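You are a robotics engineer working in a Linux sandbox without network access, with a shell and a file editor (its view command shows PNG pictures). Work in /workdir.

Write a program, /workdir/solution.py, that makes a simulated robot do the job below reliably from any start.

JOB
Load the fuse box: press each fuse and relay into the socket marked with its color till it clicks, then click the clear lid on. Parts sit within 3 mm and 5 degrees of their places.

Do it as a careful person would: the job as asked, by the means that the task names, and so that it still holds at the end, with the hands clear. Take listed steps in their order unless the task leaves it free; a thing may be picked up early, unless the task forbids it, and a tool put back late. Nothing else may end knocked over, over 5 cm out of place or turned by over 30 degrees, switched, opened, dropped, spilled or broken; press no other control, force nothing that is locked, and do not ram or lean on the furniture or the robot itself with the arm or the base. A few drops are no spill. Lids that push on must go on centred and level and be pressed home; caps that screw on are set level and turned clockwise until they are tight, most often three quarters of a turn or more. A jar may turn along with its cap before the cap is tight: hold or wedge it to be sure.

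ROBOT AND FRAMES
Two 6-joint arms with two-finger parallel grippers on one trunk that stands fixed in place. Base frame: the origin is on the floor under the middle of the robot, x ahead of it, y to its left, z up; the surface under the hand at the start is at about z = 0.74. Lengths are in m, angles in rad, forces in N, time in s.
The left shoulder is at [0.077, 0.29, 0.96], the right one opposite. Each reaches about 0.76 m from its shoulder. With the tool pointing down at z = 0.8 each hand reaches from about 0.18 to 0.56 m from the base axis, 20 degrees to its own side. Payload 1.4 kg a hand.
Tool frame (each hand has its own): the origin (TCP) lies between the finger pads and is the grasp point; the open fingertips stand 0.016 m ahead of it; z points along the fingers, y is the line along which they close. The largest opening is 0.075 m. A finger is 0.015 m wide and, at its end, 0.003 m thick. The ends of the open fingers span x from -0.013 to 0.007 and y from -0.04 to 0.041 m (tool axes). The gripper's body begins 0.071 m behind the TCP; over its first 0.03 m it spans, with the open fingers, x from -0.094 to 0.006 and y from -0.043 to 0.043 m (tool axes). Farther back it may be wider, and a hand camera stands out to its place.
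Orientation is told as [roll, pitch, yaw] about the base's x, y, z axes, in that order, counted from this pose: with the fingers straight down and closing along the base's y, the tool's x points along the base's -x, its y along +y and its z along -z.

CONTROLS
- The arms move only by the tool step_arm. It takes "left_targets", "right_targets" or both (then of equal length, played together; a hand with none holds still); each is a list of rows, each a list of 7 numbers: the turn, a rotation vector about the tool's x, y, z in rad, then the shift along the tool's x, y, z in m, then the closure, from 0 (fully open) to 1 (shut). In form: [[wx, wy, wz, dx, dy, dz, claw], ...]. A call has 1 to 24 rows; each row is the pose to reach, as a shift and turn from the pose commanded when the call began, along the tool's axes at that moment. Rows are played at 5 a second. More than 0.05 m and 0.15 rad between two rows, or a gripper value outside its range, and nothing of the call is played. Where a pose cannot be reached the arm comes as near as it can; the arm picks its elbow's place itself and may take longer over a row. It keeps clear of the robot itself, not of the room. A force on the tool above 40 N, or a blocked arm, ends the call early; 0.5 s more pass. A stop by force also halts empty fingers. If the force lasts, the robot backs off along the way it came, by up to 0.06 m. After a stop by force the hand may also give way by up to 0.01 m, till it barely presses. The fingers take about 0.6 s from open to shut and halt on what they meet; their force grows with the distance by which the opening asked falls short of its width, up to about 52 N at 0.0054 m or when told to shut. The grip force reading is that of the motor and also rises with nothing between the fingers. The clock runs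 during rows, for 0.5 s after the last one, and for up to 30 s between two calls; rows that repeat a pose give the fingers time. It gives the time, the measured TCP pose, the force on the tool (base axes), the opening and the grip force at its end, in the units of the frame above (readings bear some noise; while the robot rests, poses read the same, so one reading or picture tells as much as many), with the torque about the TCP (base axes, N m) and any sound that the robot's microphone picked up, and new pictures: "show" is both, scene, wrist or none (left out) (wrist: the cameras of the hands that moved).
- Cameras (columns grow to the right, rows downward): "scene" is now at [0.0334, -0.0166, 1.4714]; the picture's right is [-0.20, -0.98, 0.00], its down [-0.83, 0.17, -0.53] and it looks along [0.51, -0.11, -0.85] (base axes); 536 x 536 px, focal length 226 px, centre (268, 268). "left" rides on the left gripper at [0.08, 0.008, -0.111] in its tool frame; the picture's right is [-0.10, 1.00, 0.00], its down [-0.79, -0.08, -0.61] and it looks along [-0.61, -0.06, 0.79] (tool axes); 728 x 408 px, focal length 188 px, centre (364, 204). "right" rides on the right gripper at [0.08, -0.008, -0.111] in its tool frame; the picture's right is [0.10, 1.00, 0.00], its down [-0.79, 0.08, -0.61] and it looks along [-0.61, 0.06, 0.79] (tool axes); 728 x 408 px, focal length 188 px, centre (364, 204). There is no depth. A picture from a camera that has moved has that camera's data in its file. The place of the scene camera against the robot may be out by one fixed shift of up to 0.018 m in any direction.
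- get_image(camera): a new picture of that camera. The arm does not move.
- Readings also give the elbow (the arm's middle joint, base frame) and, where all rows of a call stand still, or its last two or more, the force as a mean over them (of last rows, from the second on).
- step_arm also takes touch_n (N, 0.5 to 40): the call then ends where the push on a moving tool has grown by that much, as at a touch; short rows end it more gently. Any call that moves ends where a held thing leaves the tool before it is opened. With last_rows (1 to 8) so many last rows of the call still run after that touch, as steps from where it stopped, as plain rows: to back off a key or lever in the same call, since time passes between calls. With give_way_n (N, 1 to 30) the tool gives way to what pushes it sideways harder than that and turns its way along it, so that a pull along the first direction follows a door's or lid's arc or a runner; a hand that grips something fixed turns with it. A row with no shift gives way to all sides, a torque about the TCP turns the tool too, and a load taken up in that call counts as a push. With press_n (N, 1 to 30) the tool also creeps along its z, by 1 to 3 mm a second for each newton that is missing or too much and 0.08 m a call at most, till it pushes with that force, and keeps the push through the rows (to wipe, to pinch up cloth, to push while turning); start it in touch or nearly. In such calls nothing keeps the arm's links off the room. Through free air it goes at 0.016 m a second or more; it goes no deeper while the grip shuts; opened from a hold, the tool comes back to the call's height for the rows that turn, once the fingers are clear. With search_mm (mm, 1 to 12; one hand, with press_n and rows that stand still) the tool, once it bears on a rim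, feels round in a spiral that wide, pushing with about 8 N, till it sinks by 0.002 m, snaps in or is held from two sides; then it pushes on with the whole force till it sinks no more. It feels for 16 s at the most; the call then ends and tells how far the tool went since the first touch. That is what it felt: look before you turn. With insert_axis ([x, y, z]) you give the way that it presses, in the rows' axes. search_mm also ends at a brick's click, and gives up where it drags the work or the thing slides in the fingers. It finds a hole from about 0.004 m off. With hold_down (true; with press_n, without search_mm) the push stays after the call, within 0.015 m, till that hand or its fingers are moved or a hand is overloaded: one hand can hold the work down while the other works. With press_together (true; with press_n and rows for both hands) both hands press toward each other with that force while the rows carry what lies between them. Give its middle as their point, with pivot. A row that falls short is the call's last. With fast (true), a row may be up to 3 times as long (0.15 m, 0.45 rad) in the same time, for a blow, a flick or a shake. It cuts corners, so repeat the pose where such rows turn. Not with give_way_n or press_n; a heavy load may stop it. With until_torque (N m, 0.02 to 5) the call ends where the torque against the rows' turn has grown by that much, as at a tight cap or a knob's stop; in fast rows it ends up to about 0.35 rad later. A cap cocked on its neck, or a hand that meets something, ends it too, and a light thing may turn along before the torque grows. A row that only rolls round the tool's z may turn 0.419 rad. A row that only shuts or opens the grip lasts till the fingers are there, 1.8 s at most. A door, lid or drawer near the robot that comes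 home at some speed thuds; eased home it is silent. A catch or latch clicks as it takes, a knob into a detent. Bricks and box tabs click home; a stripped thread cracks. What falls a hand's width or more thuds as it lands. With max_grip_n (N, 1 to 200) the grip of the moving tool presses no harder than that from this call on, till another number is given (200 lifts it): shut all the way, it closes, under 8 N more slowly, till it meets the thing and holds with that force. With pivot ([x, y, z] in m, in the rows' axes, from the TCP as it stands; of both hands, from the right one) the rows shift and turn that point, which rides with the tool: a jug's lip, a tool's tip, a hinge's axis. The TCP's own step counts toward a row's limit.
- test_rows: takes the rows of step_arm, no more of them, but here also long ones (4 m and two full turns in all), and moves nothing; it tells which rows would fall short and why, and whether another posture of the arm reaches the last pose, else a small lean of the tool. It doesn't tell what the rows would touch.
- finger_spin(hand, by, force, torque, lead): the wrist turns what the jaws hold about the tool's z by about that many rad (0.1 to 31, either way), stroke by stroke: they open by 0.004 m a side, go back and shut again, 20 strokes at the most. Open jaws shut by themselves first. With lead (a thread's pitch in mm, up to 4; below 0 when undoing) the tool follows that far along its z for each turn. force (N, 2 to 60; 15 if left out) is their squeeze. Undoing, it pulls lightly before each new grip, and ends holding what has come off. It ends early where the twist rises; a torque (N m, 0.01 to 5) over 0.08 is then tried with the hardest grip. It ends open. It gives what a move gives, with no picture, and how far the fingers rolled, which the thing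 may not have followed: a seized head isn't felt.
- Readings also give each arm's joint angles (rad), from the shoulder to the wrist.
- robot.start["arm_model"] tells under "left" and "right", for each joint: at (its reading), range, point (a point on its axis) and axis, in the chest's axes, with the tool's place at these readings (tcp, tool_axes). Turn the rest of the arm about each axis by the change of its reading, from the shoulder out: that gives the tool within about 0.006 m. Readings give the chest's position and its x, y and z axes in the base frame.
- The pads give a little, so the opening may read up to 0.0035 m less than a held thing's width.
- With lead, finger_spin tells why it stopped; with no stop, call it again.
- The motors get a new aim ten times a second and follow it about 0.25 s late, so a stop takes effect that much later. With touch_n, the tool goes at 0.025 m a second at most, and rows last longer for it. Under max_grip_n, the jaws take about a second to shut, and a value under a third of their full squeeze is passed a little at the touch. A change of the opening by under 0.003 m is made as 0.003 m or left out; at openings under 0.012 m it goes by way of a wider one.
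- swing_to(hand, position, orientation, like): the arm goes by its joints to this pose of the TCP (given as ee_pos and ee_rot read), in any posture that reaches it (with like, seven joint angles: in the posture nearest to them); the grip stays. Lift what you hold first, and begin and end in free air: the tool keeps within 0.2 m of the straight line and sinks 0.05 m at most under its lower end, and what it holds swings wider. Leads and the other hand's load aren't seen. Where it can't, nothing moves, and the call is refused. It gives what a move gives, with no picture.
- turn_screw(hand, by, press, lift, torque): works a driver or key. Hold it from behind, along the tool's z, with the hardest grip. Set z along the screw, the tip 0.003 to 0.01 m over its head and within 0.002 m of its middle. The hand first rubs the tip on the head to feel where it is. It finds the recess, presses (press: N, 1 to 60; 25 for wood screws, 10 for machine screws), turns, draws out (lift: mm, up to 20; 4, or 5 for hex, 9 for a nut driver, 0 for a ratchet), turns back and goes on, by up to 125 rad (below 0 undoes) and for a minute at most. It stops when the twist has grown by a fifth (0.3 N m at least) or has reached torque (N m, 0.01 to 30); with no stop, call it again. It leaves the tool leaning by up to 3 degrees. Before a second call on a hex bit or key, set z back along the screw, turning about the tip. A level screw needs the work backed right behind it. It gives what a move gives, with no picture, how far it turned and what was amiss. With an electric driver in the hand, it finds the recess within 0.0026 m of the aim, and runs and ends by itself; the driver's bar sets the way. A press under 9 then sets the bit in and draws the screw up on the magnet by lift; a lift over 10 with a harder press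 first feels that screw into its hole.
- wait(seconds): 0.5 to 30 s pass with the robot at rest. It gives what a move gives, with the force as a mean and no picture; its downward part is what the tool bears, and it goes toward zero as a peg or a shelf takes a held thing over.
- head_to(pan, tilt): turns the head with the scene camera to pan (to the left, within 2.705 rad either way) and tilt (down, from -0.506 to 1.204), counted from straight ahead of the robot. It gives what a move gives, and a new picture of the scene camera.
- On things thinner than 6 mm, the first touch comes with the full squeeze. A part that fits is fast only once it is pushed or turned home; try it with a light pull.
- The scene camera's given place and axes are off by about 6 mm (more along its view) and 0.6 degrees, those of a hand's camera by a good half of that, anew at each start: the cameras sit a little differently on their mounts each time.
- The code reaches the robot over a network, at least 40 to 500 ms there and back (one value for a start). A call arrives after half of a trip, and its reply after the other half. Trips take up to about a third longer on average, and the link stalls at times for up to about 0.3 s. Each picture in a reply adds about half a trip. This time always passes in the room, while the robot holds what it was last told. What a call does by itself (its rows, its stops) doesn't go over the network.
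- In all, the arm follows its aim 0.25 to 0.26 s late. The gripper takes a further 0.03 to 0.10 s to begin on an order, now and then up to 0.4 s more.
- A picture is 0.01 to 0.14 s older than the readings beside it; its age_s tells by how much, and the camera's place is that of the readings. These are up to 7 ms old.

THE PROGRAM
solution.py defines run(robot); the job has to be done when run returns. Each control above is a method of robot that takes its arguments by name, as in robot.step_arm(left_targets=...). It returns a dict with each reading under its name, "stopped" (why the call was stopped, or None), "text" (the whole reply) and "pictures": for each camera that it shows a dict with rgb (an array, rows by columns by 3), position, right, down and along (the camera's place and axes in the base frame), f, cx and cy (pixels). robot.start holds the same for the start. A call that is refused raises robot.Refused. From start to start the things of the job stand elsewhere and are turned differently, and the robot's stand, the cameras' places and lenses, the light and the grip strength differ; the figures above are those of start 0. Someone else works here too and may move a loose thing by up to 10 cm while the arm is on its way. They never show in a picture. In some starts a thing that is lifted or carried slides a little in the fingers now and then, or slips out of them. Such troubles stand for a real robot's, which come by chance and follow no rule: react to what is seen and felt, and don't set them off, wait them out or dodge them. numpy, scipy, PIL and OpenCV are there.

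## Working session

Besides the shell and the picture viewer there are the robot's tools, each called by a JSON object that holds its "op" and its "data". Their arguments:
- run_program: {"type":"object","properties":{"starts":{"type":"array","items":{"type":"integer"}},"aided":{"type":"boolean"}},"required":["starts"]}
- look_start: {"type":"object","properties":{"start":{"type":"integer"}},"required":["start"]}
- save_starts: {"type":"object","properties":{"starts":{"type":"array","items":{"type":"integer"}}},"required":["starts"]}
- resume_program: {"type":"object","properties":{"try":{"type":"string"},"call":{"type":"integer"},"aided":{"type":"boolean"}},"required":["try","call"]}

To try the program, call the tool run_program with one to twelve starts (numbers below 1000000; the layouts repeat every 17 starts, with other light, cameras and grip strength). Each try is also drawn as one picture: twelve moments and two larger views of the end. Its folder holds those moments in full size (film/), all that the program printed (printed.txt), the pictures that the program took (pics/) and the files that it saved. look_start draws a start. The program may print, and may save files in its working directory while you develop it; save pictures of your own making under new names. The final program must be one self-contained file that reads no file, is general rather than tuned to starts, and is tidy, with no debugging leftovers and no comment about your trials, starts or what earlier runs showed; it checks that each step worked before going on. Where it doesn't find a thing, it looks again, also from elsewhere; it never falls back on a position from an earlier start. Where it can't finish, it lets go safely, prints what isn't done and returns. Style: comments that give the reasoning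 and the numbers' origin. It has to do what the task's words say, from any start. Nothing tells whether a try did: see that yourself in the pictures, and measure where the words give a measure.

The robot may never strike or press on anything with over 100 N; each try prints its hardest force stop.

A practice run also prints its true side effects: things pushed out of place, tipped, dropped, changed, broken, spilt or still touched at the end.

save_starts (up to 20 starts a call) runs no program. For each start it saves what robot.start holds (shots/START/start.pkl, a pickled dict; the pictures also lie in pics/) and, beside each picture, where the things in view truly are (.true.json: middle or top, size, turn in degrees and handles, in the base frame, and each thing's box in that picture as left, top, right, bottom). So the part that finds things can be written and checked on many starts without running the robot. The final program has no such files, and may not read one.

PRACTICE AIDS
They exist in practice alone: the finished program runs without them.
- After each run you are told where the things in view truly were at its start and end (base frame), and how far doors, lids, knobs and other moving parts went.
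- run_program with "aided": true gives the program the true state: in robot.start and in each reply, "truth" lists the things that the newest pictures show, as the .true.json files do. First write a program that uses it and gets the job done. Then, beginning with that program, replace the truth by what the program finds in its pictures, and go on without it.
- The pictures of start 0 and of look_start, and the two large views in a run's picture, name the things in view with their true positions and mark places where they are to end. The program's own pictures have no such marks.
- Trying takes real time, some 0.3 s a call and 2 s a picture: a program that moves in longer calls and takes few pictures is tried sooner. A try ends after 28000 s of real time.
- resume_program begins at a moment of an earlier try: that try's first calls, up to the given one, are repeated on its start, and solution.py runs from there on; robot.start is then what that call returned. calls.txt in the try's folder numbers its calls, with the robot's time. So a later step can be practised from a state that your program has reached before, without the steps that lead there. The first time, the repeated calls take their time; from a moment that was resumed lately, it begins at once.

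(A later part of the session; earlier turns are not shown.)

```bash
cd /workdir; wc -l src/*.py; cat build.sh; cat src/10_geometry.py src/20_equipment.py
```

```text
   261 src/10_geometry.py
   186 src/20_equipment.py
   166 src/30_pictures.py
   335 src/35_parts.py
    62 src/37_lid.py
   138 src/40_calibration.py
   290 src/50_motion.py
   173 src/60_survey.py
   186 src/70_grasps.py
   226 src/80_steps.py
    75 src/90_job.py
  2098 total
#!/bin/bash
cd /workdir; python3 - <<'P'
import glob
open('fusebox.py','w').write('\n\n'.join(open(f).read().strip('\n')+'\n' for f in sorted(glob.glob('src/*.py'))))
P
python3 -c "import fusebox"
"""Load the fuse box: eight fuses, three relays, then the clear lid."""
import functools
import itertools

import cv2
import numpy as np
from scipy import ndimage
from scipy.sparse.csgraph import dijkstra
from scipy.spatial import ConvexHull
from scipy.spatial.distance import cdist
from scipy.spatial.transform import Rotation

MM = 0.001
DEG = np.pi / 180
UP = np.array([0.0, 0.0, 1.0])


# ---------------------------------------------------------------- rigid motions
# Poses are 4 x 4 matrices; all helpers also take stacks of them.

def pose(rotation=np.eye(3), position=(0, 0, 0)):
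    rotation, position = np.asarray(rotation, float), np.asarray(position, float)
    out = np.zeros(np.broadcast_shapes(rotation.shape[:-2], position.shape[:-1]) + (4, 4))
    out[..., :3, :3], out[..., :3, 3], out[..., 3, 3] = rotation, position, 1
    return out


def shift(position):
    return pose(position=position)


def turn(axis, angle):
    """Rotation about the x (0), y (1) or z (2) axis."""
    angle = np.asarray(angle, float)
    i, j = (axis + 1) % 3, (axis + 2) % 3
    out = np.zeros(angle.shape + (4, 4))
    out[..., axis, axis] = out[..., 3, 3] = 1
    out[..., i, i] = out[..., j, j] = np.cos(angle)
    out[..., j, i], out[..., i, j] = np.sin(angle), -np.sin(angle)
    return out


def inv(frame):
    back = np.swapaxes(frame[..., :3, :3], -1, -2)
    return pose(back, -(back @ frame[..., :3, 3:])[..., 0])


def apply(frame, points):
    """Points (n, 3), given in a frame, as seen from outside it."""
    return points @ np.swapaxes(frame[..., :3, :3], -1, -2) + frame[..., None, :3, 3]


def twist(frame):
    """Rotation vector and shift of one pose."""
    return np.r_[Rotation.from_matrix(frame[:3, :3]).as_rotvec(), frame[:3, 3]]


def untwist(six):
    six = np.asarray(six, float)
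    return pose(Rotation.from_rotvec(np.array(six[..., :3])).as_matrix(), six[..., 3:])


def norm(vectors):
    return np.linalg.norm(vectors, axis=-1)


def unit(vectors):
    return vectors / np.maximum(norm(vectors), 1e-12)[..., None]


def grid(*axes):
    """All combinations of the given values, one array for each axis."""
    return [a.ravel() for a in np.meshgrid(*axes, indexing="ij")]


# ---------------------------------------------------------------- arm kinematics
# Link sizes and joint ranges are those of robot.start["arm_model"]. The six angles are:
# swivel, shoulder, elbow, wrist pitch, wrist side tilt, roll.

ARM_BASE = {"left": np.array([0.06, 0.3, 0.96]), "right": np.array([0.06, -0.3, 0.96])}
SHOULDER_OUT, UPPER_ARM, WRIST_LINK = 0.02, 0.264, 0.074
FOREARM, FOREARM_BEND = np.hypot(0.245, 0.06), np.arctan2(0.06, 0.245)
WRIST_TO_TCP = np.array([0.044, 0.0, 0.1663])
TOOL_DOWN = pose(np.diag([-1.0, 1.0, -1.0]))
# The elbow is kept 0.2 rad short of straight, where small shifts would need large turns.
JOINT_LOW = np.array([-1.6, -1.0, FOREARM_BEND + 0.2, -1.536, -1.536, -2.059])
JOINT_HIGH = np.array([1.6, 2.059, 2.9, 1.536, 1.536, 2.059])


def arm_points(side, q):
    """Elbow, wrist pitch joint and wrist centre."""
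    swivel, shoulder, elbow, pitch = np.moveaxis(q[..., :4], -1, 0)
    out = np.stack([np.cos(swivel), np.sin(swivel), 0 * swivel], -1)
    point, points = ARM_BASE[side] + SHOULDER_OUT * out, []
    for length, lean in ((UPPER_ARM, shoulder), (FOREARM, shoulder + elbow - FOREARM_BEND),
                         (WRIST_LINK, shoulder + elbow + pitch)):
        point = point + length * (np.sin(lean)[..., None] * out + np.cos(lean)[..., None] * UP)
        points.append(point)
    return points


def forward(side, q):
    frame = (turn(2, q[..., 0]) @ turn(1, q[..., 1:4].sum(-1) - np.pi) @ turn(0, q[..., 4])
             @ turn(2, q[..., 5]) @ TOOL_DOWN)
    frame[..., :3, 3] = arm_points(side, q)[2] + frame[..., :3, :3] @ WRIST_TO_TCP
    return frame


def inverse(side, tool):
    """Joint angles (elbow up) for tool poses; out of reach shows as an elbow out of range."""
    wrist = tool[..., :3, 3] - tool[..., :3, :3] @ WRIST_TO_TCP - ARM_BASE[side]
    swivel = np.arctan2(wrist[..., 1], wrist[..., 0])
    m = turn(2, -swivel) @ tool @ TOOL_DOWN
    pitch = np.arctan2(m[..., 0, 2], m[..., 2, 2])
    out = np.hypot(wrist[..., 0], wrist[..., 1]) - SHOULDER_OUT + WRIST_LINK * np.sin(pitch)
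    up = wrist[..., 2] + WRIST_LINK * np.cos(pitch)
    cosine = (out ** 2 + up ** 2 - UPPER_ARM ** 2 - FOREARM ** 2) / (2 * UPPER_ARM * FOREARM)
    bend = np.arccos(np.clip(cosine, -1, 1))
    shoulder = np.arctan2(out, up) - np.arctan2(FOREARM * np.sin(bend), UPPER_ARM + FOREARM * np.cos(bend))
    elbow = bend + FOREARM_BEND
    return np.stack([swivel, shoulder, elbow, pitch + np.pi - shoulder - elbow,
                     -np.arcsin(np.clip(m[..., 1, 2], -1, 1)), np.arctan2(m[..., 1, 0], m[..., 1, 1])], -1)


def joint_room(q):
    """How far the nearest joint is from its end; below 0 the pose is out of reach."""
    return np.minimum(q - JOINT_LOW, JOINT_HIGH - q).min(-1)


def jacobian(side, q):
    """Turn (rows 0-2) and shift (rows 3-5) of the TCP in base axes for each joint."""
    here, step = forward(side, q), 1e-6
    moved = forward(side, q + step * np.eye(6))
    spin = Rotation.from_matrix(moved[:, :3, :3] @ here[:3, :3].T).as_rotvec()
    return np.c_[spin, moved[:, :3, 3] - here[:3, 3]].T / step


def gravity_load(q):
    """Rough gravity torque (N m) on each joint; it only scales the sag that is calibrated."""
    def energy(angles):
        elbow, wrist, _ = arm_points("left", angles)
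        hand = apply(forward("left", angles), np.array([[-0.035, 0, -0.11]]))[..., 0, :]
        return 9.81 * (1.2 * elbow[..., 2] + 0.95 * wrist[..., 2] + 0.9 * hand[..., 2])
    q = q[..., None, :]
    return (energy(q + 1e-5 * np.eye(6)) - energy(q)) / 1e-5


# ---------------------------------------------------------------- shapes

def corners(x, y, z):
    """Corners (m) of a box whose three ranges are given in mm."""
    return np.array(list(itertools.product(x, y, z)), float) * MM


class Solid:
    """A union of convex pieces, for clearance and line-of-sight checks.

    `points` lie along its edges, `step` mm apart (one value, or one for each piece).
    """

    def __init__(self, *pieces, step=10):
        self.planes, points = [], []
        for piece, spacing in zip(pieces, np.broadcast_to(step, len(pieces))):
            planes = np.unique(ConvexHull(piece).equations.round(6), axis=0)
            touches = np.abs(piece @ planes[:, :3].T + planes[:, 3]) < 1e-5
            self.planes.append(planes.astype(np.float32))
            points += [np.linspace(piece[i], piece[j], 2 + int(norm(piece[i] - piece[j]) / (spacing * MM)))
                       for i, j in itertools.combinations(range(len(piece)), 2) if (touches[i] & touches[j]).sum() > 1]
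        self.points = np.unique(np.vstack(points).round(6), axis=0)
        self.low, self.high = self.points.min(0), self.points.max(0)
        self.box = corners(*np.c_[self.low, self.high] / MM)

    def distance(self, points):
        """Lower bound of the distance to points in the solid's frame; below 0 inside."""
        flat = points.reshape(-1, 3).astype(np.float32).T
        gaps = [(p[:, :3] @ flat + p[:, 3:]).max(0) for p in self.planes]
        return np.min(gaps, 0).reshape(points.shape[:-1])

    def entry(self, eye, points, grow=0.0):
        """How far along the way from the eye to each point the solid, grown by a margin, is met; or inf."""
        first, rays = np.full(len(points), np.inf), (points - eye).T.astype(np.float32)
        for p in self.planes:
            start = (p[:, :3] @ eye + p[:, 3] - grow).astype(np.float32)[:, None]
            rate = p[:, :3] @ rays
            cross = -start / np.where(np.abs(rate) < 1e-9, 1e-9, rate)
            enter = np.where(rate < 0, cross, 0).max(0)
            first = np.where(enter < np.where(rate < 0, np.inf, cross).min(0), np.minimum(enter, first), first)
        return first


def entries(eye, points, things, grow=0.0):
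    """The first entry into any of some (pose, solid) things, as for a single solid."""
    first = np.full(len(points), np.inf)
    rays = unit(points - eye)
    for frame, solid in things:
        middle, back = apply(frame, solid.box).mean(0) - eye, inv(frame)
        near = np.flatnonzero(middle @ middle - (rays @ middle) ** 2 < (norm(solid.high - solid.low) / 2 + 0.005) ** 2)
        if len(near):
            first[near] = np.minimum(first[near], solid.entry(apply(back, eye[None])[0], apply(back, points[near]), grow))
    return first


def within(points, low, high):
    return ((points > low) & (points < high)).all(-1)


def clearance(points, things, limit=0.03):
    """Least distance (up to a limit) from each set of points (..., n, 3) to (pose, solid) things."""
    flat = points.reshape(-1, 3).astype(np.float32)
    gaps = np.full(len(flat), limit, np.float32)
    for frame, solid in things:
        box = apply(frame, solid.box)
        low, high = box.min(0) - limit, box.max(0) + limit
        near = np.flatnonzero((flat[:, 2] < high[2]) & (flat[:, 1] < high[1]) & (flat[:, 1] > low[1]))
        near = near[within(flat[near], low, high)]
        if len(near):
            gaps[near] = np.minimum(gaps[near], solid.distance(apply(inv(frame), flat[near])))
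    return gaps.reshape(points.shape[:-1]).min(-1)


def separation(frames, solid, things, limit=0.03):
    """Least distance (up to a limit) between the things and a solid in each of a stack of poses."""
    others, gaps = np.vstack([apply(frame, thing.points) for frame, thing in things]), []
    for i in range(0, len(frames), 200):
        chunk = frames[i:i + 200]
        points = apply(chunk, solid.points)
        near = others[within(others, points.min((0, 1)) - limit, points.max((0, 1)) + limit)]
        gaps.append(clearance(points, things, limit))
        if len(near):
            gaps[-1] = np.minimum(gaps[-1], clearance(apply(inv(chunk), near), [(np.eye(4), solid)], limit))
    return np.concatenate(gaps + [[]])


# The hand in its tool frame (mm). The tip is as the task gives it; the rest was measured in
# pictures from the other hand: a finger is a wedge, straight on the camera's side (+x) and
# flaring at 45 degrees on the other. Rows: z, least x, thickness.
FINGER_FRONT, FINGER_TIP, FULL_OPENING = 7, 16, 0.075
FINGER_PROFILE = [(16, -11, 3), (-10, -31, 7.5), (-31, -52, 15), (-52, -97, 24), (-71, -97, 26)]
HAND_PIECES = [corners((-100, 10), (-50, 50), (-84, -52)),           # body and finger racks
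               corners((-75, -13), (-31, 31), (-140, -84)),          # grip motor
               corners((-110, 22), (-66, 66), (-270, -135)),         # wrist motors, at any roll
               corners((-15, 75), (-12, 12), (-117, -105)),          # camera stalk
               np.array([(x, y, z) for x, z in ((88, -103), (105, -124), (88, -137), (71, -116))
                         for y in (-30, 30)]) * MM]                  # camera
LINK_RADIUS = 0.045
LINK = Solid(corners((-40, 40), (-40, 40), (-30, 290)), step=40)
BODY = Solid(*HAND_PIECES, step=25)


@functools.cache
def hand_solid(opening_mm, count, stroke_mm=0):
    fingers, pieces = [], HAND_PIECES[:count]
    for sign, cuts in itertools.product((1, -1), zip(FINGER_PROFILE, FINGER_PROFILE[1:])):
        fingers.append(np.vstack([corners((back, FINGER_FRONT), sign * (opening_mm / 2 + np.array([0, thick + stroke_mm])), (z,))
                                  for z, back, thick in cuts]))
    return Solid(*fingers, *pieces, step=[5, 12, 25, 40] * 2 + [25] * len(pieces))


def hand_shape(opening, count=len(HAND_PIECES), stroke=0.0):
    """The fingers with the room that each needs to open by a stroke, and so many of the hand's other pieces."""
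    return hand_solid(round(float(opening) / MM), count, round(float(stroke) / MM))
# ---------------------------------------------------------------- the equipment
# Sizes (mm) were measured in the hand cameras' pictures. The bench frame has its origin in
# the middle of the panel's top, x away from the robot and y to the left. Where the bench
# stands is found in the pictures.

MAT_Z, BOARD_Z, HOLDER_Z, LEDGE_Z = -55, -40, -26, -10
BOARD = ((-110, 190), (-340, 340), (MAT_Z, BOARD_Z))
HOLDER = ((-87.3, 126), (180, 332.5), (BOARD_Z, HOLDER_Z))
PANEL = ((-55, 55), (-117, 117), (BOARD_Z, 0))
NAME_PLATE = ((-104, -87.5), (-84.5, 84.5))
HANDLE, COVER = ((-7, 7), (-30, 30), (-9, 9)), ((-59, 59), (-121, 121), (-53, -9))        # of the lid, in its own frame
HOLDER_SLOTS = {"fuse": [(x, y) for x in (-60, 10) for y in (201, 238, 275, 312)],
                "relay": [(92, y) for y in (200, 256, 312)], "lid": []}
FUSE_COLOURS = {"yellow": (215, 175, 35), "green": (55, 135, 70), "orange": (215, 90, 35),
                "red": (200, 62, 62), "blue": (70, 105, 205), "brown": (125, 82, 66),
                "white": (240, 240, 240), "purple": (140, 75, 195)}
RELAY_COLOURS = {"horn": (150, 150, 153), "fan": (55, 180, 165), "pump": (235, 118, 158)}
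SURFACE_COLOURS = {"mat": (84, 98, 83), "board": (205, 183, 143), "holder": (127, 93, 70)}
PANEL_GREY = np.array([60.0, 60.0, 60.0])
FUSE_ROWS, RELAY_ROWS = (3.5 - np.arange(8)) * 27, (1 - np.arange(3)) * 70
FUSE_SLOT_X, RELAY_SLOT_X = -17.5, 31.6

FIXTURES = Solid(corners(*BOARD), corners(*HOLDER), corners(*PANEL),
                 corners((-59, 59), (-121, 121), (BOARD_Z, LEDGE_Z)),      # ledge for the lid
                 corners((-68, 68), (-142, 142), (BOARD_Z, -33)),          # foot plate
                 corners((-79, 79), (-101, 101), (BOARD_Z, -34)),          # stops round it
                 corners((-42, 42), (-155, 155), (BOARD_Z, -34)),
                 corners((-27, 27), (117, 136), (BOARD_Z, -18)), step=15)  # terminal studs
MAT = Solid(corners((-900, 900), (-1500, 1500), (-300, MAT_Z)), step=9999)
# The instruction leaflet (A3) stands right behind the board and leans back by 30 degrees.
LEAFLET = Solid(np.vstack([corners((203, 440), (-214, 214), (MAT_Z,)),
                           corners((354, 440), (-214, 214), (208,))]), step=25)
# In the base frame: the beam that carries the arms, the head's post, and the far ends of the
# table, where other papers stand.
ROOM = Solid(corners((-300, 170), (-900, 900), (600, 905)), corners((-150, 90), (-70, 70), (900, 1600)),
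             corners((-300, 1300), (600, 1200), (600, 1300)), step=200)


def surface_height(points):
    """Height of the mat, board, holder or panel under bench points."""
    height = np.full(points.shape[:-1], MAT_Z * MM)
    for box in np.array([BOARD, HOLDER, PANEL]) * MM:
        height[within(points[..., :2], *box[:2].T)] = box[2, 1]
    return height


class Edges:
    """Points along straight edges, each with the outward normals of its two faces.

    An edge is part of the outline when just one of its faces is turned to the camera.
    `contrast` is the expected colour step inward, or zero where it is to be read off.
    """

    def __init__(self, rows):
        self.rows = np.asarray(rows, float).reshape(-1, 6, 3)
        self.points, self.along, self.inward, self.face, self.other, self.contrast = self.rows.transpose(1, 0, 2)

    def __add__(self, more):
        return Edges(np.vstack([self.rows, more.rows]))

    def __getitem__(self, keep):
        return Edges(self.rows[keep])

    def outline(self, eye, rounding=0.0):
        """The edges of the outline, each moved to where the line of sight grazes it if it is rounded."""
        sight = eye - self.points
        edges = self[((sight * self.face).sum(1) > 0) != ((sight * self.other).sum(1) > 0)]
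        normal = unit(np.cross(eye - edges.points, edges.along))
        edges.points += rounding * (edges.inward - normal * np.sign((normal * edges.inward).sum(1))[:, None])
        return edges


def line_edges(start, end, step, inward, face=UP, other=-UP, contrast=(0, 0, 0)):
    """Edge points every `step` mm, leaving out the blurred corners."""
    start, end = np.array(start, float), np.array(end, float)
    length = norm(end - start)
    along, trim = (end - start) / length, min(0.18 * length, 3.5)
    return Edges([[(start + s * along) * MM, along, inward, face, other, contrast]
                  for s in np.linspace(trim, length - trim, max(2, round(length / step)))])


def mark_edges(x, y, z, step, contrast):
    """Edges of a rectangle printed on a level face."""
    ring = np.array([(x[0], y[0], z), (x[1], y[0], z), (x[1], y[1], z), (x[0], y[1], z)], float)
    return sum((line_edges(a, b, step, np.cross(UP, unit(b - a)), contrast=contrast)
                for a, b in zip(ring, np.roll(ring, -1, 0))), Edges([]))


def box_edges(box, step):
    edges, box, axes = Edges([]), np.array(box, float), np.eye(3)
    for k, a, b in itertools.product(range(3), (0, 1), (0, 1)):
        i, j = (k + 1) % 3, (k + 2) % 3
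        face, other = axes[i] * (2 * a - 1), axes[j] * (2 * b - 1)
        foot = axes[i] * box[i, a] + axes[j] * box[j, b]
        edges += line_edges(foot + axes[k] * box[k, 0], foot + axes[k] * box[k, 1], step,
                            -face - other, face, other)
    return edges


def panel_marks():
    """The colour marks' edges, and spots of known colour for finding the panel at all."""
    edges, spots = Edges([]), []
    for y, colour in zip(FUSE_ROWS, FUSE_COLOURS.values()):
        edges += mark_edges((-52, -35.4), (y - 11.75, y + 11.75), 0, 5, colour - PANEL_GREY)
        spots += [(-43.7 + dx, y + dy, *colour) for dx in (-6, 6) for dy in (-9, 0, 9)]
        spots += [(x, y - 7, *PANEL_GREY) for x in (-30, -18, -6)]
    for y, colour in zip(RELAY_ROWS, RELAY_COLOURS.values()):
        edges += mark_edges((2.7, 50.4), (y - 18.3, y + 18.3), 0, 6, colour - PANEL_GREY)
        edges += mark_edges((16.3, 46.8), (y - 15.15, y + 15.15), 0, 6, PANEL_GREY - colour)
        spots += [(x, y + dy, *colour) for x in (9, 31) for dy in (-16.5, 16.5)]
        spots += [(x, y, *colour) for x in (3.5, 15, 48.5)] + [(31, y + dy, *PANEL_GREY) for dy in (-27, 0, 27)]
    spots = np.array(spots)
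    return edges, np.c_[spots[:, :2] * MM, 0 * spots[:, 0]], spots[:, 2:]


PANEL_EDGES, PANEL_SPOTS, PANEL_SPOT_COLOURS = panel_marks()
BENCH_EDGES = box_edges(BOARD, 12) + box_edges(HOLDER, 12) + mark_edges(*NAME_PLATE, BOARD_Z, 12, (-1, -1, -1))


def finger_edges():
    """Outline of the fully open fingers as their own camera sees it."""
    edges = Edges([])
    for sign in (1, -1):
        y = sign * FULL_OPENING / 2 / MM
        edges += line_edges((-10.1, y, 8), (-32.6, y, -22), 4, (0, sign, 0))
        edges += line_edges((7, y + sign * 1.4, 15), (7, y + sign * 5.9, -8), 3, (0, -sign, 0))
        edges += line_edges((7, y + sign * 5.5, -10), (7, y + sign * 14.4, -31), 4, (0, -sign, 0))
    return edges


FINGER_EDGES = finger_edges()


class Part:
    """A fuse, a relay or the lid. Its frame is the panel's when it is seated, moved to the middle of its body.

    The body is what the fingers take, so for the lid it is the handle; the cover hangs under it like a pin.
    """

    def __init__(self, name, kind, colour, slot):
        self.name, self.kind, self.colour = name, kind, np.array(colour, float)
        # `lookalikes` are the turns that leave the bare body looking the same, or within 2.5 mm of it.
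        # `prints` pair each printed zone with the face round it; a relay's name runs across the slots.
        self.ink = -1 if name in ("yellow", "orange", "white", "horn", "pump") else 1
        if kind == "fuse":
            half, length, self.lookalikes = np.array([14.3, 4.4, 10.7]), 12.5, turn(0, [0, np.pi])
            pins = [((x - 3.7, x + 3.7), (-0.4, 0.4)) for x in (-7.9, 7.9)]
            self.prints = [(corners((-7, 7), (y,), (-4.5, 4.5)), corners((-12.5, 12.5), (y,), (-8.5, 8.5))) for y in (-4.45, 4.45)]
            self.prints.append((corners((-4.5, 4.5), (-2.5, 2.5), (half[2],)), corners((-12.5, 12.5), (-2.5, 2.5), (half[2],))))
        elif kind == "relay":
            half, length = np.array([14.0, 14.0, 13.0]), 11.1
            tips = np.vstack([turn(0, np.arange(4) * np.pi / 2), turn(1, [-np.pi / 2, np.pi / 2])])
            self.lookalikes = np.vstack([tips, tips @ turn(2, np.pi / 2)])
            pins = [((x - 3, x + 3), (y - 0.4, y + 0.4)) for x in (-6.85, 6.85) for y in (-8, 8)]
            self.prints = [(corners((-2.5, 2.5), (-10, 10), (half[2],)), corners((-10, 10), (-10, 10), (half[2],)))]
        else:
            half, length, pins = np.array(HANDLE)[:, 1], np.ptp(COVER[2]), [COVER[:2]]
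        box, step, pins = corners(*np.c_[-half, half]), half.max() / 2.4, [(x, y, (-half[2] - length, -half[2])) for x, y in pins]
        self.pins, self.rounding = [corners(*pin) for pin in pins], {"fuse": 0.5, "relay": 1.6, "lid": 3.3}[kind] * MM
        self.edges = box_edges(np.c_[-half, half], step / 4), sum((box_edges(pin, length / 6) for pin in pins), Edges([]))
        self.half, self.body = half * MM, Solid(box, step=step)
        self.solid = Solid(box, *self.pins, step=[step] + [13] * len(pins))
        self.span = (self.body if kind == "lid" else self.solid).points       # what the fingers can shut on
        self.tip = np.array([[0, 0, -half[2] - length]]) * MM
        self.depth = (-LEDGE_Z if kind == "lid" else length) * MM             # how far the tip goes under the panel's top
        self.socket = shift(np.array([*slot, 0]) * MM - self.tip[0] - self.depth * UP)       # seated, in the panel's frame
        self.pose = self.taken_from = None                            # in the bench frame, or in the hand that holds it
        self.seated, self.fit, self.decoys = False, 0.0, []           # how clearly it last showed; where it turned out not to be

    def __str__(self):
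        return f"{self.name} {self.kind}"

    def outlines(self, eye):
        """The edges of the body and of the pins that stand out for an eye in the part's frame."""
        body, pins = self.edges
        if self.kind == "lid":
            return body.outline(eye, self.rounding), pins.outline(eye, 1.3 * MM)
        body, pins = (edges[np.isinf(self.solid.entry(eye, edges.points - MM * edges.inward))] for edges in self.edges)
        # Blades that are seen edge-on are thinner than a pixel's blur.
        return body.outline(eye, self.rounding), pins.outline(eye) if abs(unit(eye)[1]) > 0.4 else Edges([])


def all_parts():
    return ([Part(name, "fuse", colour, (FUSE_SLOT_X, y)) for (name, colour), y in zip(FUSE_COLOURS.items(), FUSE_ROWS)]
            + [Part(name, "relay", colour, (RELAY_SLOT_X, y)) for (name, colour), y in zip(RELAY_COLOURS.items(), RELAY_ROWS)]
            + [Part("clear", "lid", PANEL_GREY, (0, 0))])
```

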